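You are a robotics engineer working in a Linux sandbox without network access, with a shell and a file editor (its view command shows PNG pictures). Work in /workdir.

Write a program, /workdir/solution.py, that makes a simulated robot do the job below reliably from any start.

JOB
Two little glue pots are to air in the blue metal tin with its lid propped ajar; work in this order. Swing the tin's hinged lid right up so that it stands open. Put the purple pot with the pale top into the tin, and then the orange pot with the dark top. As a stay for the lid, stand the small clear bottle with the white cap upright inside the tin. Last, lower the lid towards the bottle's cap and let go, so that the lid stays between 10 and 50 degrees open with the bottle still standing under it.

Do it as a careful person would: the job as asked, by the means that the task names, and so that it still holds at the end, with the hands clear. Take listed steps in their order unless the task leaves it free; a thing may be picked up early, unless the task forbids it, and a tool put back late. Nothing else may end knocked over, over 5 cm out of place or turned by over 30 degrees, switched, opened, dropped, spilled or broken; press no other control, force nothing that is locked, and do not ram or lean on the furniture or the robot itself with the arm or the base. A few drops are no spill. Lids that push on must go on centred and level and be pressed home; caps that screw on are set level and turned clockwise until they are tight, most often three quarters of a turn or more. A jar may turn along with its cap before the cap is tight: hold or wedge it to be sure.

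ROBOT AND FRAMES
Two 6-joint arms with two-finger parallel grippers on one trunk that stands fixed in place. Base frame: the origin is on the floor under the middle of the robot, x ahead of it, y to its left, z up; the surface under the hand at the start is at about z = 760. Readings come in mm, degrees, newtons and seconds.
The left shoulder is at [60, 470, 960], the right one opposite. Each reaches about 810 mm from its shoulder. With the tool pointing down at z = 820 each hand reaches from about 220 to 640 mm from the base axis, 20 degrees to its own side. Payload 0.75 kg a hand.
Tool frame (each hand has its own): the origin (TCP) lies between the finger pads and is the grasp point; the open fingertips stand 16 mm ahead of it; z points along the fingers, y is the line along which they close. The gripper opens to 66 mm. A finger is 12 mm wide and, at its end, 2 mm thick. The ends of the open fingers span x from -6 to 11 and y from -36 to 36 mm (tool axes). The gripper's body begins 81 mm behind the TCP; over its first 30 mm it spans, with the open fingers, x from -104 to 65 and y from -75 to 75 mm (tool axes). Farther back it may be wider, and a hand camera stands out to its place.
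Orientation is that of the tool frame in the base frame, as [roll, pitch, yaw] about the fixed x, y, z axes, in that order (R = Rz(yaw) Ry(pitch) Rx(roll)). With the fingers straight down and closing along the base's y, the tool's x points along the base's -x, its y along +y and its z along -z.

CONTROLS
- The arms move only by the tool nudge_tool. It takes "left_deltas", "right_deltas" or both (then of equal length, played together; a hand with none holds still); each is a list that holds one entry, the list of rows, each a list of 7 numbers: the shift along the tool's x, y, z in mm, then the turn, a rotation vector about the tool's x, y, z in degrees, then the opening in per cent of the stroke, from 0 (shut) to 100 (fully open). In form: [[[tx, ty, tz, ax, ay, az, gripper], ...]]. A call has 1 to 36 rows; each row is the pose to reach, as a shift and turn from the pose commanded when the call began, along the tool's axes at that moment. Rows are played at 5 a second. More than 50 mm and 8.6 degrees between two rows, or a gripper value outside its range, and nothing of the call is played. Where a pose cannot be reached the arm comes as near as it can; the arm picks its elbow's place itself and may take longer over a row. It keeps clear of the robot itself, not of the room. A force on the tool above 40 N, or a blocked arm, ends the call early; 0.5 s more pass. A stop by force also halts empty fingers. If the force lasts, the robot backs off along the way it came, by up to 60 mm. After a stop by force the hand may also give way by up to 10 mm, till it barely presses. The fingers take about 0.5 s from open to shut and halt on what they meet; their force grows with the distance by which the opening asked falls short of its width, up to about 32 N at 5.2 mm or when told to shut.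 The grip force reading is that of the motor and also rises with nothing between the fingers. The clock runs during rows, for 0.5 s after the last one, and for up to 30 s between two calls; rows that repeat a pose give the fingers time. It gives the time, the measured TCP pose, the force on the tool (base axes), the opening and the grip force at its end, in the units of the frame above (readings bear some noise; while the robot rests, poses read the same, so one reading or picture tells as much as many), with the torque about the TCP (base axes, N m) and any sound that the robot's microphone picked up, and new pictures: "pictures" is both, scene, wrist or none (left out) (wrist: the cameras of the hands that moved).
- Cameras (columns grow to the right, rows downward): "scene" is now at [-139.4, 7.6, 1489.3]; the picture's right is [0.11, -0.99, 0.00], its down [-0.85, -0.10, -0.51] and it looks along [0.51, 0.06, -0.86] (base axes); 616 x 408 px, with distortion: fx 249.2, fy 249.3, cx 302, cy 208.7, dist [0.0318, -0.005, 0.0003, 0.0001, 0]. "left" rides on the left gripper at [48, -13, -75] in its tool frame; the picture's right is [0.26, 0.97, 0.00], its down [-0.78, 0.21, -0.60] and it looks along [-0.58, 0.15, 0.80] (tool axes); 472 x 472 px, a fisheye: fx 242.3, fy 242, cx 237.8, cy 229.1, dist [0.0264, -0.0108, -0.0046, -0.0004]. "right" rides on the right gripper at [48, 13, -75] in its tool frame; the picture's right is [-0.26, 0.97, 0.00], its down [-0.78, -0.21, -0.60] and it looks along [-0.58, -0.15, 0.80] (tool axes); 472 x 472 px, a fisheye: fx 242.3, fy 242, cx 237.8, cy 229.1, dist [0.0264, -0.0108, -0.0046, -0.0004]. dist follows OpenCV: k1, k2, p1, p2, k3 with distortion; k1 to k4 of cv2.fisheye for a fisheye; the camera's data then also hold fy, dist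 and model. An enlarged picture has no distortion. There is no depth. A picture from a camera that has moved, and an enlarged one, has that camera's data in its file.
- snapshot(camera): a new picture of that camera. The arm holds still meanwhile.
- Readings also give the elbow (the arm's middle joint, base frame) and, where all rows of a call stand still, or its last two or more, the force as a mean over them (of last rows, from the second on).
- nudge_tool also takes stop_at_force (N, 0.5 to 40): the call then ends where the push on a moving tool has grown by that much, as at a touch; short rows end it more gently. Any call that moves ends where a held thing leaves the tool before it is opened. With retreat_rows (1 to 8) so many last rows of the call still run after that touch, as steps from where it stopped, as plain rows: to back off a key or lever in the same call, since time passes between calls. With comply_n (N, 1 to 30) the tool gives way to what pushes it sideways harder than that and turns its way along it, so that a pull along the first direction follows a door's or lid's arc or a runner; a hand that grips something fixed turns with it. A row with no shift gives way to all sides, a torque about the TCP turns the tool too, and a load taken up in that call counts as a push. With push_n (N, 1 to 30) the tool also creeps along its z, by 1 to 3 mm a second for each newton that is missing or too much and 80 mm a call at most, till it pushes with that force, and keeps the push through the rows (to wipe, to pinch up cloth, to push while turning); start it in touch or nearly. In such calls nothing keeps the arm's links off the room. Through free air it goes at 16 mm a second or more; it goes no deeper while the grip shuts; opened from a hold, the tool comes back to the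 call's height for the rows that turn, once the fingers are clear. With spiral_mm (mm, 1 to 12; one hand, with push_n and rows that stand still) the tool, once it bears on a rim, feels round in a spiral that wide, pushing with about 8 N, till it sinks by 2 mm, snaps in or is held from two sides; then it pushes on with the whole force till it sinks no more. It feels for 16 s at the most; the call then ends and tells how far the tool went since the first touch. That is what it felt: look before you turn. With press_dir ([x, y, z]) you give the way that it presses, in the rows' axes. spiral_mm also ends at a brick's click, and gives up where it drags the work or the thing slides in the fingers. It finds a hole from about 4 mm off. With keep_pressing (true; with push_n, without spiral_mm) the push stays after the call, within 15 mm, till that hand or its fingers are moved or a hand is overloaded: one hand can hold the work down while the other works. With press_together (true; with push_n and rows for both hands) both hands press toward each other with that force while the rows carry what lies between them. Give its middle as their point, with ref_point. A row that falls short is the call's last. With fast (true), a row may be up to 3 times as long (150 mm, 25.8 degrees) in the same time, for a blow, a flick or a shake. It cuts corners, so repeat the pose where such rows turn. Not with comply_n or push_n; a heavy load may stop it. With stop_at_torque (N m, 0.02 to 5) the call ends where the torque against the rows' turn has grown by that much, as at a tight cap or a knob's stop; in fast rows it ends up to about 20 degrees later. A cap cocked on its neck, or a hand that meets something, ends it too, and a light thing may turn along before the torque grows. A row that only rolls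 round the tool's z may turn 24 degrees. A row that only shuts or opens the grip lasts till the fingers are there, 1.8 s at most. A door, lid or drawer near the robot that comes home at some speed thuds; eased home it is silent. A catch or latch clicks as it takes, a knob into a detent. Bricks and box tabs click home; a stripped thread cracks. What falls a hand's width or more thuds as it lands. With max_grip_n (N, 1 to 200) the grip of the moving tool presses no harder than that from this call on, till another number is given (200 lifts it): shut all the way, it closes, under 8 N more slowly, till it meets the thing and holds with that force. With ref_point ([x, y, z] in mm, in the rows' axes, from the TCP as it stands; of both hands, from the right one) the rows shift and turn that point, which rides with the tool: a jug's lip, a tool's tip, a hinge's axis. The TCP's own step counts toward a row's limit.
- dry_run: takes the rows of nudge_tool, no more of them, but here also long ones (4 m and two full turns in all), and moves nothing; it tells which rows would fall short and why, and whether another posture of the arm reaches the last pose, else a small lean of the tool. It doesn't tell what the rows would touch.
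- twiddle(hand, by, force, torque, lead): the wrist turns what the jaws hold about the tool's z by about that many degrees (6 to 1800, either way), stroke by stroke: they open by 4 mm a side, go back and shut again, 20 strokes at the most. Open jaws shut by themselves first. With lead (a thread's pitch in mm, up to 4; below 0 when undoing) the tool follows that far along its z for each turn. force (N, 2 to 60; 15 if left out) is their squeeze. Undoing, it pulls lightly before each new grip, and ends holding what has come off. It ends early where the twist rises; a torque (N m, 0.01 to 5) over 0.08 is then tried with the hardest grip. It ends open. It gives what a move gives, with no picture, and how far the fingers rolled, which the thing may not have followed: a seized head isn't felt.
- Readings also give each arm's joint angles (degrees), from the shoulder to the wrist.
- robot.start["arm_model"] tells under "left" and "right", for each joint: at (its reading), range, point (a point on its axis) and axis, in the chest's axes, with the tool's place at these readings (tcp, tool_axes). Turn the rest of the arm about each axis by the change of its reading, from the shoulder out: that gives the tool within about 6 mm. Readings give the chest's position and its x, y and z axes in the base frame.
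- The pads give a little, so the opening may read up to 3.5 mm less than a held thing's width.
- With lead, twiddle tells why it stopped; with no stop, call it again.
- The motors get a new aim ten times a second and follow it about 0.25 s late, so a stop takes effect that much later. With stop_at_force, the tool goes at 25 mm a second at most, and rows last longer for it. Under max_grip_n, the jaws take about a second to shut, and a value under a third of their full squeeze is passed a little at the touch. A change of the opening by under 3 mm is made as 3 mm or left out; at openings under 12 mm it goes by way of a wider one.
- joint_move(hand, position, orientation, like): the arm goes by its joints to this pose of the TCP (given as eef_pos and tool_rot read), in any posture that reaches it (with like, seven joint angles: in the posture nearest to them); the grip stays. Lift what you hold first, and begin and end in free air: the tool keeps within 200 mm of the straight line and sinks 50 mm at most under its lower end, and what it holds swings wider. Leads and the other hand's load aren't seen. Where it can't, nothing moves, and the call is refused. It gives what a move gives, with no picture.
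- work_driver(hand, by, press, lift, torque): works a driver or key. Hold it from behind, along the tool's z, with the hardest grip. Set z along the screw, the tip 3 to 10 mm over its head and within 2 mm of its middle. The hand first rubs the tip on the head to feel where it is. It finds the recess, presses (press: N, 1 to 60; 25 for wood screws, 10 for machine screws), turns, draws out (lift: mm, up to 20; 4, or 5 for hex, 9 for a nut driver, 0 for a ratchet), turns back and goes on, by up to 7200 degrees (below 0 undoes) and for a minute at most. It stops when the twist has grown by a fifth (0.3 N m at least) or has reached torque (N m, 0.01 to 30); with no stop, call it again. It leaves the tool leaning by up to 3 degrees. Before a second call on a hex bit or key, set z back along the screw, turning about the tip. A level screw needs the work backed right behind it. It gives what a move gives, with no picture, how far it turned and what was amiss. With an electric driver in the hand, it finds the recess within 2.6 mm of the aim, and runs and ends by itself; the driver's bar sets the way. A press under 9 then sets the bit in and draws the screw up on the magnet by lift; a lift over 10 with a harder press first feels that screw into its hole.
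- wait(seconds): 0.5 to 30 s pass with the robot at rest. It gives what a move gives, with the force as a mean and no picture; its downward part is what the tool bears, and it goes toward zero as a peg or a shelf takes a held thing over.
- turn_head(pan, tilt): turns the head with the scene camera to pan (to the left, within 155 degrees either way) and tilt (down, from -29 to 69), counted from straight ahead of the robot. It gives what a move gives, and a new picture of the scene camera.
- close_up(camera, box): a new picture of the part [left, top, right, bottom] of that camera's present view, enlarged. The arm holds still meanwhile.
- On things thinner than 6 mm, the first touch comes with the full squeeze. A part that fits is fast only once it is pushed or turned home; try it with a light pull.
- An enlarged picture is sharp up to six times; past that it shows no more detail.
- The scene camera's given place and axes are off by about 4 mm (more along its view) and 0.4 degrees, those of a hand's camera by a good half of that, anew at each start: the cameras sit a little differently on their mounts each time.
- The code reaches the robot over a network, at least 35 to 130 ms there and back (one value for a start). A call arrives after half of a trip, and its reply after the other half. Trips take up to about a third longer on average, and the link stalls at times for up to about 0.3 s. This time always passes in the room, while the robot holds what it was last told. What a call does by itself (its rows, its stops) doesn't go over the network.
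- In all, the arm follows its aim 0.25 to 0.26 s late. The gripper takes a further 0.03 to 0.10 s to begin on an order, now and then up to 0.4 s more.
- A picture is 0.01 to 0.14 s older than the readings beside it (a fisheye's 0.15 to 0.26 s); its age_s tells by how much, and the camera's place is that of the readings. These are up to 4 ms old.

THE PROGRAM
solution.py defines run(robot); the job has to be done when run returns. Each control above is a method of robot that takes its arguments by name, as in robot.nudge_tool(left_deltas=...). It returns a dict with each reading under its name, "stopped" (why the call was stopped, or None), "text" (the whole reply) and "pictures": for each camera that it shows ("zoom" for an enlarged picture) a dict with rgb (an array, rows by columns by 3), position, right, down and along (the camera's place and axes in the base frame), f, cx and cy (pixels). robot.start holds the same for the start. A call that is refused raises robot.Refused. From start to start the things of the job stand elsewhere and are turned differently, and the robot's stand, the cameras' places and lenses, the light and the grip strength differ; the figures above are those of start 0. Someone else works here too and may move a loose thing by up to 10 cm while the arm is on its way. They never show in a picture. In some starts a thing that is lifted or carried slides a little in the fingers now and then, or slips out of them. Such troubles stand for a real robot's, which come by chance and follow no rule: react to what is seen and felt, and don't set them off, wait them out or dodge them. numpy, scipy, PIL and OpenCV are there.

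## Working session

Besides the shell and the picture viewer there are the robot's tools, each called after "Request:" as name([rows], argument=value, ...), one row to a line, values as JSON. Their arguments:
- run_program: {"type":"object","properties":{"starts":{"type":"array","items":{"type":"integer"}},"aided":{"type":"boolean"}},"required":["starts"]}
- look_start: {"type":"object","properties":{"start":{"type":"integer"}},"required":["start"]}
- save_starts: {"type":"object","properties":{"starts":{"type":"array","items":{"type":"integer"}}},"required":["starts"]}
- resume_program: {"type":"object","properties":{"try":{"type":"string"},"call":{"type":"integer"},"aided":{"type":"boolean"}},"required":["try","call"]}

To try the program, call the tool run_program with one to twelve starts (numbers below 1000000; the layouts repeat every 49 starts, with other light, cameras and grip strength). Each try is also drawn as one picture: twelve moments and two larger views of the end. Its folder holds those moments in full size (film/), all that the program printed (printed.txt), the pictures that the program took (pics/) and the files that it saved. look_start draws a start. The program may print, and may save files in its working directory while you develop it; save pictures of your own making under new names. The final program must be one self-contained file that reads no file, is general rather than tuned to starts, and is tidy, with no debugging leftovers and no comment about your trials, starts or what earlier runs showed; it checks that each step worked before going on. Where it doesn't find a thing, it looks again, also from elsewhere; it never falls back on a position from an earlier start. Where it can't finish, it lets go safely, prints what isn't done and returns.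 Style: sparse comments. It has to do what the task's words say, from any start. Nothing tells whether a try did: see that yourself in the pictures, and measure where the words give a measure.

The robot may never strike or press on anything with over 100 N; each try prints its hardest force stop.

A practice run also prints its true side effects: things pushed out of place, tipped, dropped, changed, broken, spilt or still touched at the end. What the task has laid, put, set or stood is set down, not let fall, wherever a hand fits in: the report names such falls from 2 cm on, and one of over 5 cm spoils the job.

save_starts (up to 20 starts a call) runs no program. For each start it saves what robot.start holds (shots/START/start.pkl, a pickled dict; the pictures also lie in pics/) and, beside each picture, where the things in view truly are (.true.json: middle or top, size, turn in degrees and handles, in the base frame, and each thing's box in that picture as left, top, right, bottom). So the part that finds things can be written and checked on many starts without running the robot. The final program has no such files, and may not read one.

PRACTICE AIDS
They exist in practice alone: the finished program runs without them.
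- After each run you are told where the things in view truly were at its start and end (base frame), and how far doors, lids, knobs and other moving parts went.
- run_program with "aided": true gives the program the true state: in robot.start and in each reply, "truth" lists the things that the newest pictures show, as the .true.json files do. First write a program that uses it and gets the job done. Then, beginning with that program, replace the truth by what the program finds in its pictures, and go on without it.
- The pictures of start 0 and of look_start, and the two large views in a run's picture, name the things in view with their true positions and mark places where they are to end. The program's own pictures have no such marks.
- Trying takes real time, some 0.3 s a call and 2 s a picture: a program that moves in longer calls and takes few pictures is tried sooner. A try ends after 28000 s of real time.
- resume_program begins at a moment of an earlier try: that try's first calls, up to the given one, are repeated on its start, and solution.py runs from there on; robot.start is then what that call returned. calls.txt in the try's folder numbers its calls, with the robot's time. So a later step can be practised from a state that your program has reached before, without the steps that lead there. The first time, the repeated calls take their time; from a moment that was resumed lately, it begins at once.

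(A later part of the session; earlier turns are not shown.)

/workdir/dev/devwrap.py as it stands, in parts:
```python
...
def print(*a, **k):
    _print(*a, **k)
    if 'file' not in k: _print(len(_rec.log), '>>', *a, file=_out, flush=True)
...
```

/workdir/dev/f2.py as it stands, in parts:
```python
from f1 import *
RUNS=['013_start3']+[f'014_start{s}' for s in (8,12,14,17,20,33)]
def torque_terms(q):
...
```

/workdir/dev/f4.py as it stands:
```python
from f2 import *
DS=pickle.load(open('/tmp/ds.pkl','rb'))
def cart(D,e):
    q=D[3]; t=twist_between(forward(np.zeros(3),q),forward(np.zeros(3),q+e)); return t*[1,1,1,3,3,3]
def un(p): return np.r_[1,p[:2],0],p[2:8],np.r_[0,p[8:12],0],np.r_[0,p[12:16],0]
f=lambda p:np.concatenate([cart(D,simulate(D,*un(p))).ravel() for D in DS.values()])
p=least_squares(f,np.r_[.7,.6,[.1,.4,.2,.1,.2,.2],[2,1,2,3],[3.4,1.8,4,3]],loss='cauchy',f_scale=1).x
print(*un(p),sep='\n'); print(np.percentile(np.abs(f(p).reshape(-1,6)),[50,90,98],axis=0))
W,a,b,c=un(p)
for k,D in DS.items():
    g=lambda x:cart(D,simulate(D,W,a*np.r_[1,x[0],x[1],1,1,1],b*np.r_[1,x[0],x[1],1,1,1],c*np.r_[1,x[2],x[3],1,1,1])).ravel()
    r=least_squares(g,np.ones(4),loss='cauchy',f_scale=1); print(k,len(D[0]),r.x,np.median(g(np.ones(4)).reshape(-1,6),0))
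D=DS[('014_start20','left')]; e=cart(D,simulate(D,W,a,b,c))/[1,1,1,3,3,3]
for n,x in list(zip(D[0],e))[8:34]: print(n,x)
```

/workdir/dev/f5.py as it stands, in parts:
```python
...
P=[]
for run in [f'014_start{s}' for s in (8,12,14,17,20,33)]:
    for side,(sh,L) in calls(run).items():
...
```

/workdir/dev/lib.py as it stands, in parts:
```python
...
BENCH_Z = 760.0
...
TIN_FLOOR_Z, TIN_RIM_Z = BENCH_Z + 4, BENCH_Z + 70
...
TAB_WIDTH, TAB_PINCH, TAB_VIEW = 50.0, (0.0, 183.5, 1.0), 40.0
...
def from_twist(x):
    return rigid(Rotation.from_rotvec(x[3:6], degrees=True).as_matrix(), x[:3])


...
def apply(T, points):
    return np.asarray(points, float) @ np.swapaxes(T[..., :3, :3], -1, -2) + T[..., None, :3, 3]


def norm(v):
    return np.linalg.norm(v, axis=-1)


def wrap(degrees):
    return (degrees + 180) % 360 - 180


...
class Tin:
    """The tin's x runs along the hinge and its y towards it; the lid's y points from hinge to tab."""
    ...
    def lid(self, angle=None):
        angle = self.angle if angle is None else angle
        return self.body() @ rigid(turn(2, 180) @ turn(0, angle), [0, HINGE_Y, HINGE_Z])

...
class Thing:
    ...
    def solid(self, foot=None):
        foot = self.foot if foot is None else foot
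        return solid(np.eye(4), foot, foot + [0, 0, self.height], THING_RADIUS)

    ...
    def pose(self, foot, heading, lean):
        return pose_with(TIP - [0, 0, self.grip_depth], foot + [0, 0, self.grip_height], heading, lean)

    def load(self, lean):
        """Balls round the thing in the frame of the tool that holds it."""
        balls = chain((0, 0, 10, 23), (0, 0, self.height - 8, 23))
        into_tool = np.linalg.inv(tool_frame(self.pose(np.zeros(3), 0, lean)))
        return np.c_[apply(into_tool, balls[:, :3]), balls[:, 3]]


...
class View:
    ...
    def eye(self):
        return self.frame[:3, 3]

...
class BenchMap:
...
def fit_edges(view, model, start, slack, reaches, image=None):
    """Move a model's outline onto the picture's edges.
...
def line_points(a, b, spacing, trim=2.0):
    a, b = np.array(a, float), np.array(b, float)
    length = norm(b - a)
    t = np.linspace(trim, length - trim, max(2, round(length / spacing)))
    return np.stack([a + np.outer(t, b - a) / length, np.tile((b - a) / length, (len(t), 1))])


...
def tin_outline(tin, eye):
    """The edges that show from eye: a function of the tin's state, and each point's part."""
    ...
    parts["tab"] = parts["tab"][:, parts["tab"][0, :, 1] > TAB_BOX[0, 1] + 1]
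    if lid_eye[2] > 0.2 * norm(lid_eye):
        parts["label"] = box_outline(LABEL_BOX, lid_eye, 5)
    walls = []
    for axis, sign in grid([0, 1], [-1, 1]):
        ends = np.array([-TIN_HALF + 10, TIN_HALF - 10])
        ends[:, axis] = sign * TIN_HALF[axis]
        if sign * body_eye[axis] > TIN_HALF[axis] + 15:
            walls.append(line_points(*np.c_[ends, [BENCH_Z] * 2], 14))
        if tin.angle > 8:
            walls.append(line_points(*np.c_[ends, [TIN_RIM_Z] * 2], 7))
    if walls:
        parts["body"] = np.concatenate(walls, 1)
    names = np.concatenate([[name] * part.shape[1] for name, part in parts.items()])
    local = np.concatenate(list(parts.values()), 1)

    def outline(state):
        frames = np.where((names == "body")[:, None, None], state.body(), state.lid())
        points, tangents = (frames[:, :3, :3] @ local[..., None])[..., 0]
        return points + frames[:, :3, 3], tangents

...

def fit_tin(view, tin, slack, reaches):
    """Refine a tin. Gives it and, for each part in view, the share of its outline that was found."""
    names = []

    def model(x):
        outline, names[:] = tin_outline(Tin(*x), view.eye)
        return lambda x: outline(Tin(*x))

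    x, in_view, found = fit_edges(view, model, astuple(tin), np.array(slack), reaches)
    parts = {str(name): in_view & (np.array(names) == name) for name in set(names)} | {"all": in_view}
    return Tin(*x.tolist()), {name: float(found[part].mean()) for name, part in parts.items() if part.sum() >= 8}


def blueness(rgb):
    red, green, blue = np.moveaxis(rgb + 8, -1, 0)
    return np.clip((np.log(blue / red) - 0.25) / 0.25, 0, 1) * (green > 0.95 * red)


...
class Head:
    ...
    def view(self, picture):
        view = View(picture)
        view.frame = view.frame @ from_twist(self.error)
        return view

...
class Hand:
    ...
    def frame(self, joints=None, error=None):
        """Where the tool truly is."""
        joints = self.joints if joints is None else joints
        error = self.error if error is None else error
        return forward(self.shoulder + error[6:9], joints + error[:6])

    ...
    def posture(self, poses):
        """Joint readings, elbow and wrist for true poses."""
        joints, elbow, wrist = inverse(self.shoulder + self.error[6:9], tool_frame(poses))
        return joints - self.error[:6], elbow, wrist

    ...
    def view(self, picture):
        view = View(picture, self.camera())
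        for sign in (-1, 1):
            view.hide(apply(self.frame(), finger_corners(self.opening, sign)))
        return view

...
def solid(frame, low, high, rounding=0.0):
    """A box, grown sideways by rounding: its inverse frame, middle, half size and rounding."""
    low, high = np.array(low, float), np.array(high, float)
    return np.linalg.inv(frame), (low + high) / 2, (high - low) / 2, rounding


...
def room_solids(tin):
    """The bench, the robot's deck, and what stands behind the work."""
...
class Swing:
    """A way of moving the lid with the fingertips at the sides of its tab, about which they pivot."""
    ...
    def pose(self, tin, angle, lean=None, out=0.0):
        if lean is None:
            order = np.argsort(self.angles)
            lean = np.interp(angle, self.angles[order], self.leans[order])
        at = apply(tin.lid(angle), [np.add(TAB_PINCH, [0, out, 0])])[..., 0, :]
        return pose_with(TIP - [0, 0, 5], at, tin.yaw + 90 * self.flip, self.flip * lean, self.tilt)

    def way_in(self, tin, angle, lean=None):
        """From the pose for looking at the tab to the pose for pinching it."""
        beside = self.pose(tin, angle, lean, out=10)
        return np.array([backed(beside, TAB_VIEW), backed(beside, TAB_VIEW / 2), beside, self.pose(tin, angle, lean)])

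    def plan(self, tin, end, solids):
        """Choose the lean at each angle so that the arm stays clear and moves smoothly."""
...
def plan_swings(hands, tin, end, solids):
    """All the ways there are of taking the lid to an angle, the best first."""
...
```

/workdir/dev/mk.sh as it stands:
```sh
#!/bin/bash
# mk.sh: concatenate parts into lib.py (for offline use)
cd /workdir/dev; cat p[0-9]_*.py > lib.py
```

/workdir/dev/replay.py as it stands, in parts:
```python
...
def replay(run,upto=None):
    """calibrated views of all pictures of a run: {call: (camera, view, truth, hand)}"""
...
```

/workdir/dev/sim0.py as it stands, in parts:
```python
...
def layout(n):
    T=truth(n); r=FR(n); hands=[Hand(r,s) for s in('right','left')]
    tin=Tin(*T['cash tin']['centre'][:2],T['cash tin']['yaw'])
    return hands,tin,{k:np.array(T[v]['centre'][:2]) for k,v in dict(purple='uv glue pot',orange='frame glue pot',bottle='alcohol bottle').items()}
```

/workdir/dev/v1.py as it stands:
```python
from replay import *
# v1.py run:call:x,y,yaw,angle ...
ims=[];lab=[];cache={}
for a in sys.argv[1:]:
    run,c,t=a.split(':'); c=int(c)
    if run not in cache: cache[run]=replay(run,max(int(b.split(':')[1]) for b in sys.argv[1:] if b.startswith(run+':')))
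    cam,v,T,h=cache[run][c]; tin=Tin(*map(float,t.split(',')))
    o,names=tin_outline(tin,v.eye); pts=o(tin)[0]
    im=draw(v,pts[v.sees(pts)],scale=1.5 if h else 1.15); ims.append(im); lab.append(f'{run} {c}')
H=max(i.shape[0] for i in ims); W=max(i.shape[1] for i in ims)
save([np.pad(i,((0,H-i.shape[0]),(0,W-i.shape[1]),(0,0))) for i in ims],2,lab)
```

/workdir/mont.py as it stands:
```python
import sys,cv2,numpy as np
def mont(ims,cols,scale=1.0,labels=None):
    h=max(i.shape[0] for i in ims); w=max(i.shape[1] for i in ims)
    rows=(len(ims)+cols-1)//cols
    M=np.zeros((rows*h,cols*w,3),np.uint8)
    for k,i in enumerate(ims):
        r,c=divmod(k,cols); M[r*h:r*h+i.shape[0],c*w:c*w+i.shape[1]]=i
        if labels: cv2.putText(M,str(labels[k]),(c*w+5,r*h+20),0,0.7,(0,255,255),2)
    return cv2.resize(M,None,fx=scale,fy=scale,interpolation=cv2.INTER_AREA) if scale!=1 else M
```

View /workdir/pics/m1.png

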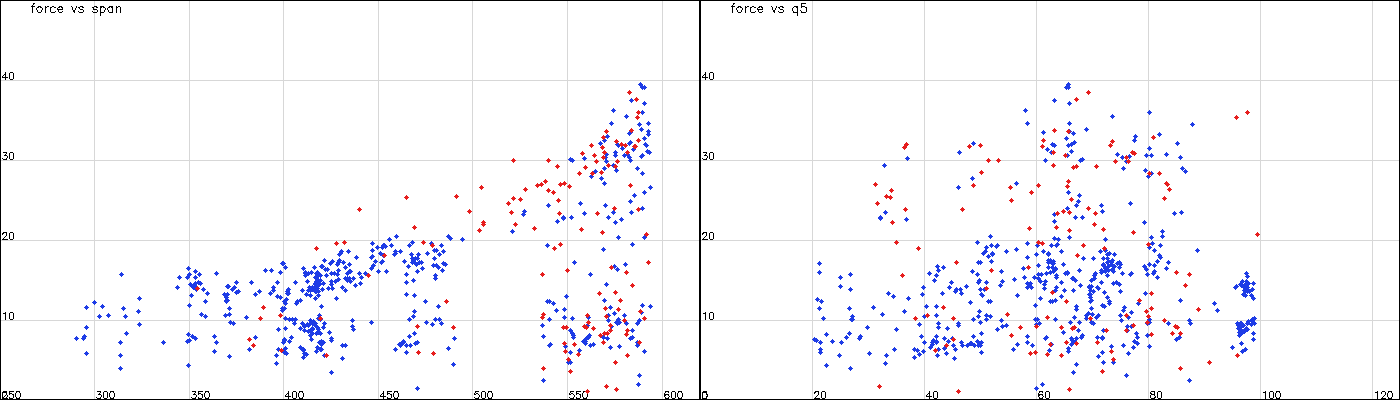

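```bash
cd /workdir/dev; cat sim0.py; cat t6.py; cat t7.py; cat ../tools_list.py
```

```text
import sys; sys.path.insert(0,'/workdir'); sys.path.insert(0,'/workdir/dev')
from lib import *
from tools_list import truth
import pickle,time
np.set_printoptions(precision=1,suppress=True,linewidth=200)
class FR:
    def __init__(s,n): s.start=pickle.load(open(f'/workdir/shots/{n}/start.pkl','rb'))
def layout(n):
    T=truth(n); r=FR(n); hands=[Hand(r,s) for s in('right','left')]
    tin=Tin(*T['cash tin']['centre'][:2],T['cash tin']['yaw'])
    return hands,tin,{k:np.array(T[v]['centre'][:2]) for k,v in dict(purple='uv glue pot',orange='frame glue pot',bottle='alcohol bottle').items()}
from sim0 import *
for n in range(49):
    hands,tin,P=layout(n); t0=time.time()
    S=room_solids(tin)+[solid(np.eye(4),[*P[k],760],[*P[k],h],17) for k,h in(('purple',778),('orange',778),('bottle',859))]
    out=plan_swings(hands,tin,104,S)
    if out and out[0].cost<1.9: continue
    o=out[0]; w=o.hand.posture(o.pose(tin,o.angles))
    print(n,int(tin.yaw),' '.join(f'{o.hand.side[0]}{o.flip:+d}/{o.tilt:.0f}:{o.cost:.1f}' for o in out[:4]),o.leans[::3].astype(int),'reach %.0f q4 %.0f'%(norm(w[2]-o.hand.shoulder).max(),w[0][:,4].min()),f'{time.time()-t0:.1f}s')
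from sim0 import *
for n in range(49):
    hands,tin,P=layout(n); t0=time.time(); tin.angle=105
    TH=[Thing('purple',18,11.5,7),Thing('orange',18,11.5,7),Thing('bottle',99,57,12)]
    for t in TH: t.foot=np.r_[P[t.name],760]
    line=f'{n} {int(tin.yaw)} '; worst=0
    for t in TH:
      for leg in range(2):
        S=wall_solids(tin)+lid_solids(tin)+room_solids(tin)+[o.solid() for o in TH if o is not t]
        def free(F): return F[np.all([norm(F[:,:2]-o.foot[:2])>50 for o in TH if o is not t],0)]
        loc=grid(np.arange(-90,91,22.5),np.arange(-54,55,18) if t.name!='bottle' else np.arange(-54,19,18),[762])
        B=grid(np.arange(275,480,40),tin.y+np.arange(-300,301,40),[760]); B=free(B[tin.outside_by(B[:,:2])>45])
        C=plan_carries(hands,t,S,free(apply(tin.body(),loc)),B)
        if not C: line+=' | NONE'; worst=99; break
        for c in C[:6]:
          try:
            r=route(c.hand,c.take.ways[0],c.leave.ways[0],34,S,t.load(c.take.ways[0,4])); rr=f'z{r[:,2].max():.0f} n{len(r)} k{risks(c.hand,r,34,S,t.load(r[0,4])).max():.1f}'; break
          except Trouble: line+=' X'; worst=99; rr='NOROUTE'
        t.foot=c.leave.feet; worst=max(worst,c.cost,r[:,2].max()-950)
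        line+=f' | {t.name[0]} {c.hand.side[0]} {c.cost:.1f} L{c.take.ways[0,4]:.0f} {rr}'
        if t.foot[2]>761: break
        line+=f' via{t.foot[:2]}'
    if worst>7.5: print(line,f'{time.time()-t0:.0f}s')
import json,glob,pickle,numpy as np
def truth(s):
    T={}
    for c in ('scene','right','left'):
        for t in json.load(open(f'/workdir/shots/{s}/pics/000_{c}.true.json'))['things']:
            T.setdefault(t['name'],t)
    return T
if __name__=='__main__':
  for s in range(49):
    T=truth(s); d=pickle.load(open(f'/workdir/shots/{s}/start.pkl','rb'))
    def c(n):
        return (T[n]['centre'] if n in T else None)
    l=T['cash tin lid']
    print(s,'tin',c('cash tin'),T['cash tin']['yaw'],T['cash tin']['size'],'h',l['handles'],'piv',l['pivot'],l['now'],'uv',c('uv glue pot'),'fr',c('frame glue pot'),'bot',c('alcohol bottle'), d['head pan, tilt'])
```

```bash
cd /workdir/dev; cat > t12.py <<'EOF'
from sim0 import *
import lib
for n in range(49):
    hands,tin,P=layout(n); t0=time.time()
    S=room_solids(tin)+[solid(np.eye(4),[*P[k],760],[*P[k],h],17) for k,h in(('purple',778),('orange',778),('bottle',859))]
    lib.REACH=598
    out=plan_swings(hands,tin,104,S)
    def span(o,tin): return norm(o.hand.posture(np.r_[o.pose(tin,o.angles),o.way_in(tin,tin.angle)])[2]-o.hand.shoulder).max()
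    o=out[0]; line=f'{n} {int(tin.yaw)} ({tin.x:.0f},{tin.y:.0f}) {o.hand.side[0]}{o.flip:+d}/{o.tilt:.0f} c{o.cost:.1f} span {span(o,tin):.0f} |'
    if span(o,tin)<568: continue
    for R in (586,580,574,566):
        lib.REACH=R
        out=[Swing(h,f,t).plan(tin,104,S) for h in hands for f in(1,-1) for t in (0,-4,4,-8,8,-12,12)]
        o=min(out,key=lambda o:o.cost)
        line+=f' {R}: '+(f'{o.hand.side[0]}{o.flip:+d}/{o.tilt:.0f} c{o.cost:.1f} s{span(o,tin):.0f} L{o.leans[0]:.0f};' if np.isfinite(o.cost) else '-;')
    print(line,flush=True)
EOF
time python t12.py
```

```text
2 0 (431,42) r+1/-0 c1.0 span 585 | 586: r+1/0 c1.1 s580 L68; 580: r+1/0 c1.2 s577 L68; 574: r+1/-4 c1.8 s568 L68; 566: r+1/-4 c2.1 s563 L68;
4 11 (456,3) r+1/-0 c1.1 span 584 | 586: r+1/0 c1.2 s580 L36; 580: r+1/0 c1.3 s576 L36; 574: r+1/0 c1.6 s572 L36; 566: r+1/-4 c2.0 s562 L32;
6 81 (424,-164) r-1/0 c0.8 span 580 | 586: r-1/0 c0.8 s567 L0; 580: r-1/0 c0.9 s567 L0; 574: r-1/0 c0.9 s567 L0; 566: r-1/0 c0.9 s554 L-4;
8 136 (428,-73) r-1/0 c1.4 span 583 | 586: r-1/0 c1.5 s583 L-20; 580: r-1/0 c1.6 s569 L-24; 574: r-1/0 c1.7 s569 L-24; 566: r-1/0 c1.8 s555 L-28;
9 -126 (459,43) l+1/-0 c0.9 span 570 | 586: l+1/0 c0.9 s559 L24; 580: l+1/0 c0.9 s559 L24; 574: l+1/0 c1.0 s559 L24; 566: l+1/0 c1.0 s549 L24;
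10 162 (447,-28) l+1/0 c1.8 span 593 | 586: r-1/0 c2.3 s580 L-36; 580: r-1/0 c2.4 s576 L-36; 574: r+1/0 c2.8 s571 L-36; 566: r+1/4 c3.6 s565 L-36;
11 63 (420,-81) r-1/0 c1.0 span 590 | 586: r-1/0 c1.1 s583 L0; 580: r-1/0 c1.3 s575 L-4; 574: r-1/0 c1.5 s568 L-8; 566: r-1/4 c1.8 s560 L-4;
12 173 (445,-31) l+1/0 c1.5 span 588 | 586: l+1/0 c1.7 s582 L12; 580: l+1/4 c2.3 s574 L8; 574: l+1/4 c2.4 s571 L8; 566: r-1/-4 c3.2 s565 L-36;
14 -171 (452,-95) r-1/-0 c1.3 span 589 | 586: r-1/0 c1.4 s578 L-16; 580: r-1/0 c1.5 s569 L-20; 574: r-1/0 c1.6 s569 L-20; 566: r-1/0 c1.8 s560 L-24;
15 28 (437,-59) r+1/-0 c0.8 span 577 | 586: r+1/0 c0.9 s566 L36; 580: r+1/0 c0.9 s561 L36; 574: r+1/0 c1.0 s561 L36; 566: r+1/0 c1.1 s556 L36;
17 56 (427,-60) r+1/-4 c2.0 span 593 | 586: r+1/-8 c3.4 s579 L12; 580: r+1/-8 c3.6 s579 L12; 574: r+1/-12 c5.8 s565 L16; 566: r+1/-12 c6.1 s565 L12;
18 -161 (471,-52) l+1/0 c1.7 span 594 | 586: r-1/-4 c3.0 s581 L-28; 580: r-1/-4 c3.5 s575 L-32; 574: r-1/-8 c4.5 s569 L-28; 566: r-1/-8 c5.0 s562 L-32;
19 13 (451,-57) r+1/-0 c0.8 span 573 | 586: r+1/0 c0.9 s566 L36; 580: r+1/0 c0.9 s559 L36; 574: r+1/0 c0.9 s559 L36; 566: r+1/0 c1.0 s553 L36;
20 -116 (430,-18) l+1/-0 c0.9 span 573 | 586: l+1/0 c0.9 s573 L64; 580: l+1/0 c0.9 s566 L64; 574: l+1/0 c1.0 s566 L64; 566: l+1/0 c1.1 s559 L64;
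22 84 (415,-86) r-1/0 c1.1 span 584 | 586: r-1/0 c1.2 s584 L-8; 580: r-1/0 c1.2 s572 L-12; 574: r-1/0 c1.3 s572 L-12; 566: r-1/0 c1.4 s560 L-16;
25 170 (433,-177) r-1/-0 c0.8 span 588 | 586: r-1/0 c0.9 s574 L0; 580: r-1/0 c0.9 s574 L0; 574: r-1/0 c0.9 s560 L-4; 566: r-1/0 c1.0 s560 L-4;
26 -143 (463,-15) l+1/0 c1.1 span 584 | 586: l-1/4 c2.9 s581 L32; 580: l+1/-8 c3.6 s573 L20; 574: l+1/-8 c3.8 s567 L20; 566: l+1/-8 c4.1 s560 L20;
27 170 (457,-96) r-1/-0 c1.4 span 580 | 586: r-1/0 c1.5 s580 L-20; 580: r-1/0 c1.6 s569 L-24; 574: r-1/0 c1.7 s569 L-24; 566: r-1/0 c1.8 s557 L-28;
28 109 (446,-158) r-1/0 c1.0 span 580 | 586: r-1/0 c1.1 s580 L-8; 580: r-1/0 c1.1 s564 L-12; 574: r-1/0 c1.2 s564 L-12; 566: r-1/0 c1.2 s550 L-16;
31 66 (417,-64) r-1/0 c1.1 span 588 | 586: r-1/0 c1.3 s580 L-8; 580: r-1/0 c1.5 s573 L-12; 574: r-1/0 c1.7 s573 L-12; 566: r-1/4 c2.0 s565 L-8;
32 165 (429,-184) r-1/-0 c0.8 span 586 | 586: r-1/0 c0.8 s572 L0; 580: r-1/0 c0.9 s572 L0; 574: r-1/0 c0.9 s572 L0; 566: r-1/0 c0.9 s557 L-4;
33 103 (442,3) r+1/-0 c2.9 span 594 | 586: l-1/-4 c3.6 s585 L-36; 580: l-1/-8 c4.8 s579 L-32; 574: l-1/-8 c5.1 s573 L-36; 566: -;
35 61 (409,-73) r-1/0 c1.1 span 589 | 586: r-1/4 c1.5 s574 L8; 580: r-1/4 c1.6 s574 L8; 574: r+1/-4 c2.0 s571 L8; 566: r-1/8 c3.1 s558 L8;
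36 115 (432,-190) r-1/0 c0.9 span 586 | 586: r-1/0 c0.9 s570 L-4; 580: r-1/0 c1.0 s570 L-4; 574: r-1/0 c1.0 s570 L-4; 566: r-1/0 c1.0 s552 L-8;
37 -121 (433,-64) r+1/0 c0.9 span 575 | 586: r+1/0 c1.0 s571 L48; 580: r+1/0 c1.1 s568 L44; 574: r+1/0 c1.2 s566 L40; 566: r+1/0 c1.6 s563 L36;
38 57 (415,-127) r+1/-0 c0.7 span 577 | 586: r-1/0 c0.8 s565 L12; 580: r-1/0 c0.8 s565 L12; 574: r-1/0 c0.9 s565 L12; 566: r-1/0 c1.0 s558 L8;
39 98 (458,-136) r-1/0 c1.2 span 582 | 586: r-1/0 c1.3 s569 L-16; 580: r-1/0 c1.3 s569 L-16; 574: r-1/0 c1.4 s569 L-16; 566: r-1/0 c1.5 s556 L-20;
40 95 (436,-98) r-1/0 c1.2 span 586 | 586: r-1/0 c1.3 s575 L-16; 580: r-1/0 c1.4 s575 L-16; 574: r-1/0 c1.5 s563 L-20; 566: r-1/0 c1.6 s563 L-20;
41 162 (465,-113) r-1/-0 c1.4 span 590 | 586: r-1/0 c1.5 s577 L-20; 580: r-1/0 c1.6 s577 L-20; 574: r-1/0 c1.6 s564 L-24; 566: r-1/0 c1.7 s564 L-24;
42 -178 (442,-188) r-1/-0 c0.7 span 582 | 586: r-1/0 c0.8 s570 L4; 580: r-1/0 c0.8 s570 L4; 574: r-1/0 c0.8 s570 L4; 566: r-1/0 c0.9 s558 L0;
43 18 (445,-108) r+1/-0 c0.7 span 569 | 586: r+1/0 c0.7 s561 L36; 580: r+1/0 c0.8 s554 L36; 574: r+1/0 c0.8 s547 L36; 566: r+1/0 c0.8 s540 L36;
44 56 (420,-66) r+1/-4 c1.7 span 585 | 586: r+1/-4 c2.1 s585 L12; 580: r+1/-8 c3.3 s571 L16; 574: r+1/-8 c3.5 s571 L12; 566: r+1/-12 c5.8 s557 L16;
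45 63 (454,-106) r-1/0 c1.1 span 588 | 586: r-1/0 c1.2 s579 L-8; 580: r-1/0 c1.3 s579 L-8; 574: r-1/0 c1.4 s571 L-12; 566: r-1/0 c1.7 s563 L-16;
46 97 (438,-37) r-1/0 c1.9 span 586 | 586: r-1/0 c2.1 s586 L-28; 580: r-1/0 c2.2 s575 L-32; 574: r-1/0 c2.4 s566 L-36; 566: r-1/0 c2.5 s566 L-36;
48 19 (445,188) l-1/0 c0.9 span 584 | 586: l-1/0 c0.9 s569 L-4; 580: l-1/0 c0.9 s569 L-4; 574: l-1/0 c1.0 s569 L-4; 566: l-1/0 c1.0 s554 L-8;
real	2m8.365s
user	2m7.330s
sys	0m1.101s
```

```bash
cd /workdir/dev; python v1.py 014_start8:39:431.8,-74.4,136.1,0 014_start8:83:420.1,-84.1,136.5,105 014_start17:39:427.3,-61.1,55.5,0 014_start17:102:423.4,-57,54.1,0 && echo ok
```

```text
ok
```

View /workdir/pics/m1.png

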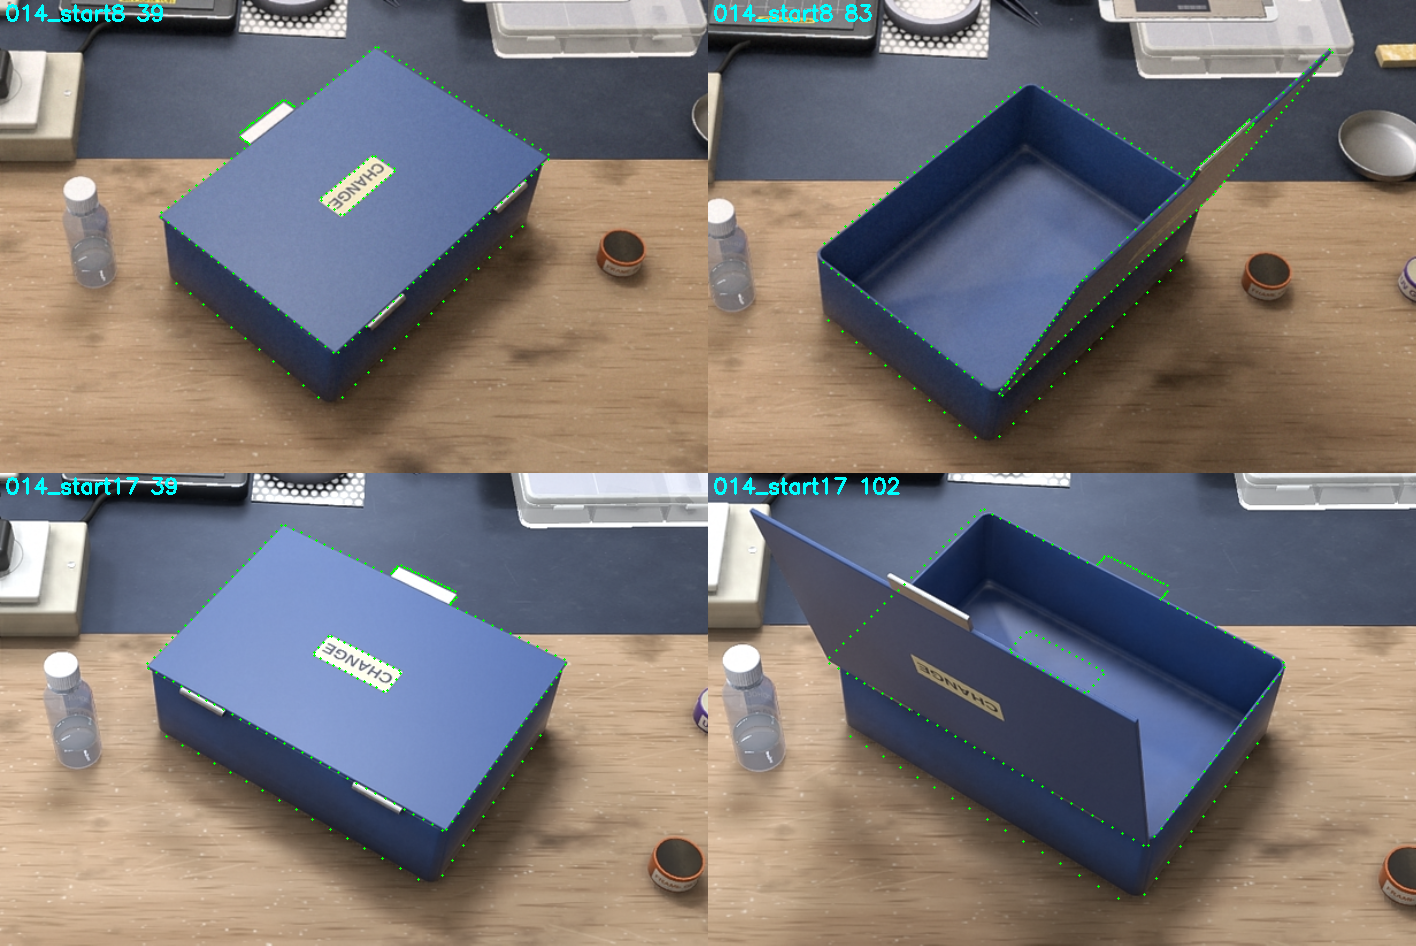

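```bash
cd /workdir/dev
python - <<'EOF'
s=open('p2_view.py').read()
old=s[s.index('def fit_tin('):s.index('def blueness')]
new='''def fit_tin(view, tin, pivot, slack, reaches):
    """Refine a tin, which may also seem to lie higher and be tipped about a pivot.

    Gives the tin, its seeming rise and, for each part in view, the share of its outline that was found.
    """
    names = []

    def model(x):
        outline, names[:] = tin_outline(Tin(*x[:4]), view.eye)

        def tipped(x):
            points, tangents = outline(Tin(*x[:4]))
            return apply(from_twist(np.r_[0, 0, x[4:], 0]), points - pivot) + pivot, tangents
        return tipped

    x, in_view, found = fit_edges(view, model, [*astuple(tin), 0, 0, 0], np.array(slack), reaches)
    parts = {str(name): in_view & (np.array(names) == name) for name in set(names)} | {"all": in_view}
    return Tin(*x[:4].tolist()), x[4], {name: float(found[part].mean()) for name, part in parts.items() if part.sum() >= 8}


'''
s=s.replace(old,new)
s=s.replace("walls.append(line_points(*np.c_[ends, [BENCH_Z] * 2], 14))","walls.append(line_points(*np.c_[ends, [BENCH_Z + FOOT] * 2], 14))")
open('p2_view.py','w').write(s)
EOF
./mk.sh; cat > t13.py <<'EOF'
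from replay import *
# collect tin views with truth
out=[]
for run in ['013_start3']+[f'014_start{s}' for s in (8,12,14,17,20,33)]:
    V=replay(run); L=open(f'/workdir/runs/{run}/log.txt').read().split('\n')
    for l in L:
        w=l.split()
        if len(w)>3 and w[2]=='tin' and w[1] in('scene','wrist') and int(w[0]) in V:
            cam,v,T,h=V[int(w[0])]
            true=Tin(*T['cash tin']['centre'][:2],T['cash tin']['yaw'],T['cash tin lid']['now'])
            got=eval(w[3]); 
            if norm(np.array([got.x-true.x,got.y-true.y]))>15: continue
            if w[1]=='scene' and sum(o[0]==run and o[2]=='scene' and abs(o[4].angle-true.angle)<3 for o in out)>=2: continue
            v.rgb=v.rgb.astype(np.uint8); v.clear=v.clear.astype(np.uint8)
            out.append((run,int(w[0]),w[1],v,true,got,h.frame() if h else None))
pickle.dump(out,open('/tmp/tins.pkl','wb')); print(len(out))
EOF
time python t13.py
cat > t14.py <<'EOF'
from replay import *
import lib
D=pickle.load(open('/tmp/tins.pkl','rb'))
def f(t): return f'({t.x:.1f},{t.y:.1f},{t.yaw:.1f},{t.angle:.1f})'
def sh(s): return ' '.join(f'{k[:2]}{v:.2f}' for k,v in sorted(s.items()))
for run,c,kind,v,true,got,fr in D:
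    if kind!='scene': continue
    v.rgb=v.rgb.astype(np.float32); v.clear=v.clear.astype(np.float32)
    piv=np.array([true.x,true.y,TIN_RIM_Z]); line=f'{run[4:]} {c} {f(true)}'
    for lib.FOOT in (0,2,4):
        t,r,s=fit_tin(v,true,piv,[20,20,10,10 if true.angle>3 else .01,5,.2,.2],(14,8,4,2)); line+=f" b{s.get('body',0):.2f}"
        if lib.FOOT==2:
            ray=piv-v.eye; k=f' d({t.x-true.x-r*ray[0]/ray[2]:.1f},{t.y-true.y-r*ray[1]/ray[2]:.1f},{t.yaw-true.yaw:.1f},{t.angle-true.angle:.1f}) r{r:.1f} {sh(s)}'
    lib.FOOT=2
    W=[fit_tin(v,g,piv,[20,20,10,10 if g.angle>3 else .01,5,.2,.2],(14,8,4,2)) for g in [replace(true,angle=a,yaw=true.yaw+dy) for a in (0,20,105) for dy in (0,180)]]
    W=[w for w in W if abs(w[0].angle-true.angle)>4 or abs(wrap(w[0].yaw-true.yaw))>5]; w=max(W,key=lambda w:w[2]['all'])
    print(line,k,'| wrong',f'{wrap(w[0].yaw-true.yaw):.0f},{w[0].angle:.0f}',sh(w[2]))
EOF
time python t14.py
```

```text
80
start3 39 (428.0,-89.0,-96.0,-0.0) b1.00 b1.00 b0.19  d(6.3,4.2,0.1,0.0) r-2.9 al1.00 bo1.00 la1.00 li1.00 ta1.00 | wrong -180,-0 al0.84 bo1.00 la1.00 li1.00 ta0.00
start3 51 (348.0,-91.0,-96.0,-0.0) b1.00 b1.00 b1.00  d(6.2,3.6,0.1,0.0) r-2.1 al1.00 bo1.00 la1.00 li1.00 ta1.00 | wrong -180,-0 al0.88 bo1.00 la1.00 li1.00 ta0.23
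start3 76 (351.0,-93.0,-96.0,105.0) b0.92 b0.93 b0.92  d(5.2,3.6,0.4,-0.2) r-3.5 al0.96 bo0.93 li0.99 ta0.97 | wrong 0,22 al0.62 bo0.90 la0.41 li0.55 ta0.57
start3 99 (351.0,-93.0,-96.0,105.0) b0.94 b0.94 b0.91  d(5.2,3.5,0.4,-0.1) r-3.7 al0.97 bo0.94 li0.98 ta1.00 | wrong -180,109 al0.62 bo0.88 la0.19 li0.55 ta0.67
start3 167 (343.0,-92.0,-96.0,19.5) b0.98 b0.92 b0.90  d(5.8,3.7,0.7,0.2) r-2.9 al0.98 bo0.92 la1.00 li1.00 ta1.00 | wrong -179,17 al0.60 bo1.00 la0.44 li0.51 ta0.00
start8 39 (428.0,-73.0,136.0,-0.0) b1.00 b1.00 b0.56  d(3.0,-0.6,0.1,-0.0) r-6.6 al0.96 bo1.00 la1.00 li0.97 ta0.83 | wrong -180,0 al0.85 bo1.00 la1.00 li0.98 ta0.10
start8 43 (428.0,-73.0,136.0,-0.0) b1.00 b0.93 b0.59  d(3.0,-0.6,0.1,-0.0) r-6.5 al0.94 bo0.93 la1.00 li0.96 ta0.83 | wrong -180,0 al0.85 bo0.96 la1.00 li0.99 ta0.07
start8 83 (417.0,-84.0,137.0,105.0) b0.92 b0.94 b0.93  d(1.3,-0.1,-0.5,-0.5) r-8.4 al0.92 bo0.94 li0.93 ta0.77 | wrong 179,108 al0.62 bo0.65 li0.56
start8 107 (417.0,-84.0,137.0,105.0) b0.98 b0.94 b0.94  d(1.3,-0.1,-0.5,-0.5) r-8.6 al0.92 bo0.94 li0.94 ta0.80 | wrong 179,109 al0.62 bo0.66 li0.54
start8 189 (421.0,-82.0,137.0,19.3) b0.90 b0.91 b0.83  d(2.8,-1.0,-0.6,-0.5) r-4.8 al0.95 bo0.91 la1.00 li0.99 ta0.83 | wrong -0,0 al0.47 bo0.89 la0.19 li0.46 ta0.40
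start12 39 (445.0,-31.0,173.0,-0.0) b1.00 b1.00 b0.00  d(-0.8,1.0,0.7,0.0) r-2.9 al0.98 bo1.00 la1.00 li1.00 ta0.90 | wrong -179,0 al0.86 bo1.00 la1.00 li1.00 ta0.17
start12 69 (445.0,-35.0,173.0,105.0) b0.97 b0.97 b0.97  d(-3.1,0.4,0.8,0.1) r-6.4 al0.91 bo0.97 li0.87 ta0.83 | wrong -179,106 al0.67 bo0.98 li0.29 ta0.83
start12 98 (445.0,-35.0,173.0,105.0) b0.97 b0.97 b0.97  d(-3.2,0.3,0.8,0.1) r-6.6 al0.90 bo0.97 li0.81 ta0.90 | wrong -179,106 al0.67 bo0.98 li0.35 ta0.60
start12 198 (445.0,-9.0,171.0,16.8) b0.94 b0.94 b0.75  d(-0.4,1.6,0.5,0.0) r-2.7 al0.99 bo0.94 la1.00 li0.99 ta1.00 | wrong -179,-0 al0.66 bo1.00 la0.12 li0.75 ta0.77
start14 39 (452.0,-95.0,-171.0,-0.0) b0.78 b0.87 b0.35  d(-0.4,1.6,0.1,0.0) r-5.4 al0.97 bo0.87 la1.00 li1.00 ta0.90 | wrong -180,0 al0.85 bo0.74 la1.00 li1.00 ta0.23
start14 68 (455.0,-114.0,-171.0,98.2) b0.85 b0.89 b0.88  d(-2.0,2.0,-0.3,0.1) r-3.9 al0.88 bo0.89 li0.90 ta0.77 | wrong -1,104 al0.68 bo0.88 li0.47 ta0.60
start14 74 (455.0,-114.0,-171.0,98.2) b0.88 b0.89 b0.88  d(-2.0,2.0,-0.3,0.1) r-3.9 al0.87 bo0.89 li0.89 ta0.77 | wrong -0,-0 al0.68 bo0.87 la0.03 li0.87 ta0.53
start17 39 (427.0,-60.0,56.0,-0.0) b0.96 b0.96 b0.96  d(0.1,-1.4,-0.4,-0.0) r-4.0 al0.96 bo0.96 la1.00 li0.99 ta0.83 | wrong 180,0 al0.84 bo0.96 la1.00 li0.99 ta0.03
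start17 59 (429.0,-59.0,56.0,-0.0) b1.00 b0.96 b1.00  d(-0.3,-1.6,-0.5,-0.0) r-4.0 al0.96 bo0.96 la1.00 li0.99 ta0.83 | wrong 179,0 al0.84 bo0.96 la1.00 li0.98 ta0.03
start17 102 (427.0,-59.0,54.0,105.0) b0.81 b0.93 b0.93  d(-1.6,-1.1,0.2,0.1) r-6.7 al0.94 bo0.93 la1.00 li0.92 ta0.97 | wrong 0,0 al0.57 bo0.44 la0.47 li0.77 ta0.07
start17 103 (427.0,-59.0,54.0,105.0) b0.78 b0.92 b0.92  d(-1.5,-1.0,0.2,0.1) r-6.8 al0.92 bo0.92 la1.00 li0.92 ta0.87 | wrong -180,19 al0.55 bo0.59 la0.88 li0.43 ta0.50
start20 39 (430.0,-18.0,-116.0,-0.0) b1.00 b1.00 b0.48  d(-2.6,-0.6,-0.3,0.0) r-4.4 al0.99 bo1.00 la1.00 li0.99 ta1.00 | wrong 180,-0 al0.84 bo1.00 la1.00 li0.99 ta0.00
start20 66 (430.0,-12.0,-115.0,105.0) b0.76 b0.79 b0.85  d(-3.4,-1.3,-0.6,-0.7) r-5.9 al0.86 bo0.79 li0.94 ta0.87 | wrong 179,0 al0.64 bo1.00 la0.31 li0.81 ta0.10
start20 67 (430.0,-12.0,-115.0,105.0) b0.94 b0.92 b0.92  d(-3.1,-1.2,-0.7,-0.8) r-5.9 al0.91 bo0.92 li0.93 ta0.87 | wrong 179,-0 al0.72 bo0.96 la0.47 li0.87 ta0.20
start20 200 (424.0,-11.0,-115.0,19.8) b0.80 b0.79 b0.73  d(-3.4,-1.2,0.0,0.3) r-4.3 al0.90 bo0.79 la1.00 li0.97 ta0.83 | wrong 180,26 al0.58 bo0.97 la0.31 li0.43 ta0.12
start33 39 (442.0,3.0,103.0,-0.0) b1.00 b1.00 b1.00  d(4.1,1.4,0.5,-0.0) r-2.9 al1.00 bo1.00 la1.00 li1.00 ta1.00 | wrong -179,0 al0.84 bo1.00 la1.00 li1.00 ta0.03
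start33 57 (442.0,3.0,103.0,-0.0) b0.94 b1.00 b1.00  d(4.1,1.4,0.5,-0.0) r-2.8 al0.99 bo1.00 la1.00 li1.00 ta0.97 | wrong -179,0 al0.85 bo1.00 la1.00 li1.00 ta0.10
start33 115 (433.0,5.0,103.0,105.0) b0.80 b0.80 b0.92  d(2.1,0.8,-0.0,-0.2) r-4.6 al0.91 bo0.80 la1.00 li0.94 ta1.00 | wrong 180,4 al0.59 bo1.00 la0.16 li0.63 ta0.70
start33 143 (433.0,5.0,103.0,105.0) b0.75 b0.77 b0.89  d(2.1,0.8,-0.0,-0.2) r-4.7 al0.90 bo0.77 la1.00 li0.93 ta1.00 | wrong -0,28 al0.61 bo0.78 la0.50 li0.52
real	0m52.360s
user	0m56.836s
sys	0m1.302s

real	0m16.232s
user	0m15.957s
sys	0m0.424s
```

```bash
cd /workdir/dev; sed -i 's/\[BENCH_Z + FOOT\]/[BENCH_Z + 1]/' p2_view.py; ./mk.sh; cat > t15.py <<'EOF'
from replay import *
import lib
D=pickle.load(open('/tmp/tins.pkl','rb'))
def f(t): return f'({t.x:.1f},{t.y:.1f},{t.yaw:.1f},{t.angle:.1f})'
def sh(s): return ' '.join(f'{k[:2]}{v:.2f}' for k,v in sorted(s.items()))
K=float(sys.argv[1])
for run,c,kind,v,true,got,fr in D:
    v.rgb=v.rgb.astype(np.float32); v.clear=v.clear.astype(np.float32)
    if kind=='scene':
        piv=np.array([true.x,true.y,TIN_RIM_Z]); t,r,s=fit_tin(v,true,piv,[20,20,10,10 if true.angle>3 else .01,5,.2,.2],(14,8,4,2)); ray=piv-v.eye
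        base=Tin(t.x-r*ray[0]/ray[2]-true.x,t.y-r*ray[1]/ray[2]-true.y,t.yaw-true.yaw); continue
    g=Tin(true.x+base.x,true.y+base.y,true.yaw+base.yaw,true.angle)
    t,r,s=fit_tin(v,g,fr[:3,3],K*np.array([3,3,.7,1 if 3<true.angle<103 else .01,2,.5,.5]),(5,3,1.5))
    tab=lambda t:apply(t.lid(),[TAB_PINCH])[0]
    print(run[4:],c,f'a{true.angle:.0f} d{norm(tab(g)-fr[:3,3]):.0f}',f'tab {tab(t)+[0,0,r]-tab(g)} yaw{t.yaw-g.yaw:.1f} old {tab(got)-tab(g)}',sh(s))
EOF
python t15.py 0.4
```

```text
start3 57 a-0 d54 tab [ 1.4 -0.8  0.5] yaw-0.1 old [ 1.6 -0.9  0. ] al0.95 bo1.00 la1.00 li0.85 ta1.00
start3 60 a-0 d15 tab [ 2.4 -1.   0.7] yaw0.1 old [ 3.2 -1.1  0. ] al0.85 bo0.19 la1.00 li0.91 ta0.97
start3 90 a105 d203 tab [ 1.   0.6 -0.3] yaw0.1 old [-0.2  0.6  0.4] al0.84 bo0.73 li0.97
start3 111 a105 d199 tab [-0.2  0.1  0.3] yaw0.0 old [ 0.2 -0.2 -0.2] al0.91 bo0.90 li0.92
start3 132 a105 d180 tab [-0.  -1.9  0.8] yaw-0.0 old [-3.  -1.7  0.8] al0.68 bo0.66 li0.72
start3 145 a105 d58 tab [-0.1  0.  -0.1] yaw0.0 old [-0.5  0.3 -1.1] al0.79 li0.69 ta0.97
start3 151 a105 d19 tab [-1.2  0.5 -1.1] yaw0.0 old [-1.   0.4 -1.1] al1.00 li1.00 ta1.00
start8 49 a-0 d44 tab [-0.5  0.2 -1.2] yaw-0.1 old [-1.9  0.   0. ] al1.00 li1.00 ta1.00
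start8 51 a-0 d15 tab [-0.2  1.  -2.4] yaw0.0 old [-1.7 -0.7  0. ] al0.96 li0.92 ta1.00
start8 63 a-0 d43 tab [-0.2  0.6 -1.4] yaw-0.1 old [-0.5 -0.3  0. ] al1.00 li1.00 ta1.00
start8 68 a-0 d14 tab [ 0.   1.1 -2.3] yaw0.1 old [-1.3 -0.6  0. ] al0.96 li0.92 ta1.00
start8 97 a105 d207 tab [ 0.5  1.2 -1.4] yaw-0.0 old [-1.9  2.3  0. ] al1.00 bo1.00
start8 122 a105 d197 tab [-0.2  1.3 -0.7] yaw-0.0 old [0.7 0.8 0. ] al0.96 bo1.00 li0.89
start8 157 a105 d190 tab [ 0.  -1.2 -1.5] yaw-0.0 old [-1.1 -0.7  0. ] al0.84 bo0.81 li1.00
start8 169 a105 d55 tab [ 2.7  0.2 -4.4] yaw0.2 old [ 1.1 -1.   0. ] al0.97 bo0.96 li0.99 ta0.90
start8 173 a105 d21 tab [ 2.9  0.9 -1.8] yaw-0.0 old [ 1.8 -0.2  0. ] al0.94 bo0.85 li0.98 ta1.00
start12 47 a-0 d50 tab [-1.4 -2.2  0.7] yaw0.1 old [-1.3 -2.6  0. ] al0.96 bo0.94 la1.00 li0.89 ta1.00
start12 53 a-0 d14 tab [-1.4 -1.4  0.9] yaw0.1 old [-1.4 -2.4  0. ] al1.00 bo1.00 la1.00 li1.00 ta1.00
start12 85 a105 d194 tab [-0.8  0.5 -1.1] yaw-0.1 old [-2.7  1.   0. ] al0.98 bo1.00 li0.93
start12 110 a105 d222 tab [0. 0. 0.] yaw0.0 old [0.9 0.8 0. ] 
start12 127 a105 d213 tab [-0.5  0.1 -0.5] yaw-0.0 old [ 2. -0.  0.] al0.83 bo0.77 li1.00
start12 167 a105 d195 tab [ 0.1 -0.6 -0.6] yaw-0.1 old [ 0.2 -0.8  0. ] al0.73 bo0.85 li0.42 ta0.87
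start12 179 a105 d52 tab [ 0.2  0.2 -0.1] yaw0.0 old [ 0.3 -0.6  0. ] al1.00 li1.00 ta1.00
start12 181 a105 d17 tab [ 0.2 -0.3 -1.1] yaw0.2 old [-1.8 -6.9  0. ] al1.00 li1.00 ta1.00
start14 46 a-0 d43 tab [-0.7  0.1 -0.7] yaw-0.1 old [-1.1 -0.3  0. ] al1.00 li1.00 ta1.00
start14 52 a-0 d17 tab [-1.1 -0.4 -0.8] yaw-0.1 old [-1.  -0.9  0. ] al0.91 li0.81 ta1.00
start17 45 a-0 d48 tab [-3.2  0.7 -0.9] yaw-0.0 old [-2.7 -0.2  0. ] al0.97 bo1.00 la1.00 li0.89 ta1.00
start17 49 a-0 d14 tab [-3.7 -0.4 -0.2] yaw-0.2 old [-3.6 -1.   0. ] al0.92 bo1.00 la1.00 li0.91 ta0.80
start17 65 a-0 d49 tab [-3.   0.6 -1. ] yaw-0.0 old [-2.3 -0.3  0. ] al0.97 bo1.00 la1.00 li0.95 ta0.97
start17 71 a-0 d13 tab [-3.7 -0.2 -0.4] yaw-0.2 old [-3.3 -0.6  0. ] al0.92 bo1.00 la1.00 li0.91 ta0.80
start17 81 a-0 d52 tab [-3.5 -0.2 -1.3] yaw-0.1 old [-2.7 -1.2  0. ] al0.97 bo1.00 la1.00 li0.92 ta1.00
start17 85 a-0 d14 tab [-4.  -0.2 -0.3] yaw-0.2 old [-3.8 -0.9  0. ] al0.92 bo1.00 la1.00 li0.88 ta0.83
start20 47 a-0 d59 tab [-1.1  1.4  2. ] yaw-0.0 old [2.8 0.6 0. ] al0.81 bo1.00 li0.68 ta0.87
start20 50 a-0 d18 tab [-1.5  0.3 -0.8] yaw0.2 old [1.6 0.6 0. ] al0.96 bo0.93 ta0.97
start20 82 a105 d189 tab [ 0.8  0.5 -0.7] yaw0.2 old [1.8 0.8 0. ] al0.86 bo0.76 li0.96
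start20 127 a105 d225 tab [-0.  -1.1 -1.2] yaw0.2 old [-0.7 -2.   0. ] al0.89 bo0.94 li0.64
start20 168 a105 d176 tab [-0.1 -0.6 -0.8] yaw0.1 old [-0.1 -0.8  0. ] al0.85 bo0.86 li0.70 ta1.00
start20 181 a105 d53 tab [ 0.3 -0.2 -1.3] yaw0.2 old [-0.9  0.5  0. ] al0.93 li1.00 ta0.83
start20 184 a105 d18 tab [ 1.5 -0.3 -1.1] yaw0.2 old [-0.2  0.1  0. ] al0.95 li0.89 ta1.00
start33 46 a-0 d44 tab [-2.1  0.8 -0.7] yaw0.0 old [-2.6  0.7  0. ] al1.00 li1.00 ta1.00
start33 52 a-0 d20 tab [-1.5  1.  -2. ] yaw0.2 old [-4.1  0.8  0. ] al0.98 li0.96 ta1.00
start33 63 a-0 d43 tab [-0.7  0.3 -0.6] yaw0.2 old [-0.9  0.3  0. ] al0.63 li0.97 ta0.33
start33 72 a-0 d47 tab [-2.4  0.6 -0.8] yaw0.1 old [-3.   0.4  0. ] al0.99 li0.97 ta1.00
start33 78 a-0 d16 tab [ 0.3  0.3 -0.6] yaw0.2 old [-0.4  0.2  0. ] al0.96 li0.93 ta1.00
start33 93 a-0 d44 tab [-1.2 -0.1 -0.8] yaw0.1 old [-2.7 -0.6  0. ] al0.60 li0.91 ta0.33
start33 99 a-0 d8 tab [-2.3 -0.1 -1.5] yaw-0.2 old [-4.7 -1.4  0. ] al0.93 li1.00 ta0.90
start33 130 a105 d199 tab [-0.3 -0.2  0.2] yaw0.4 old [-1.3 -2.8  0. ] al0.83 bo0.83 li0.82
start33 159 a105 d204 tab [-0.1  1.1 -0. ] yaw0.5 old [-0.1  0.6  0. ] al0.98 bo0.97 li1.00
start33 179 a105 d189 tab [ 0.  -2.1 -1.5] yaw0.2 old [ 0.8 -2.2  0. ] al0.78 bo0.80 li0.74
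start33 193 a105 d58 tab [ 0.9 -0.6 -3.6] yaw0.4 old [-0.1 -1.1  0. ] al0.96 bo1.00 la1.00 li0.94 ta0.97
start33 196 a105 d22 tab [ 0.9 -0.9 -2.8] yaw0.3 old [-0.3 -1.4  0. ] al0.89 bo0.94 la1.00 li0.84 ta0.90
```

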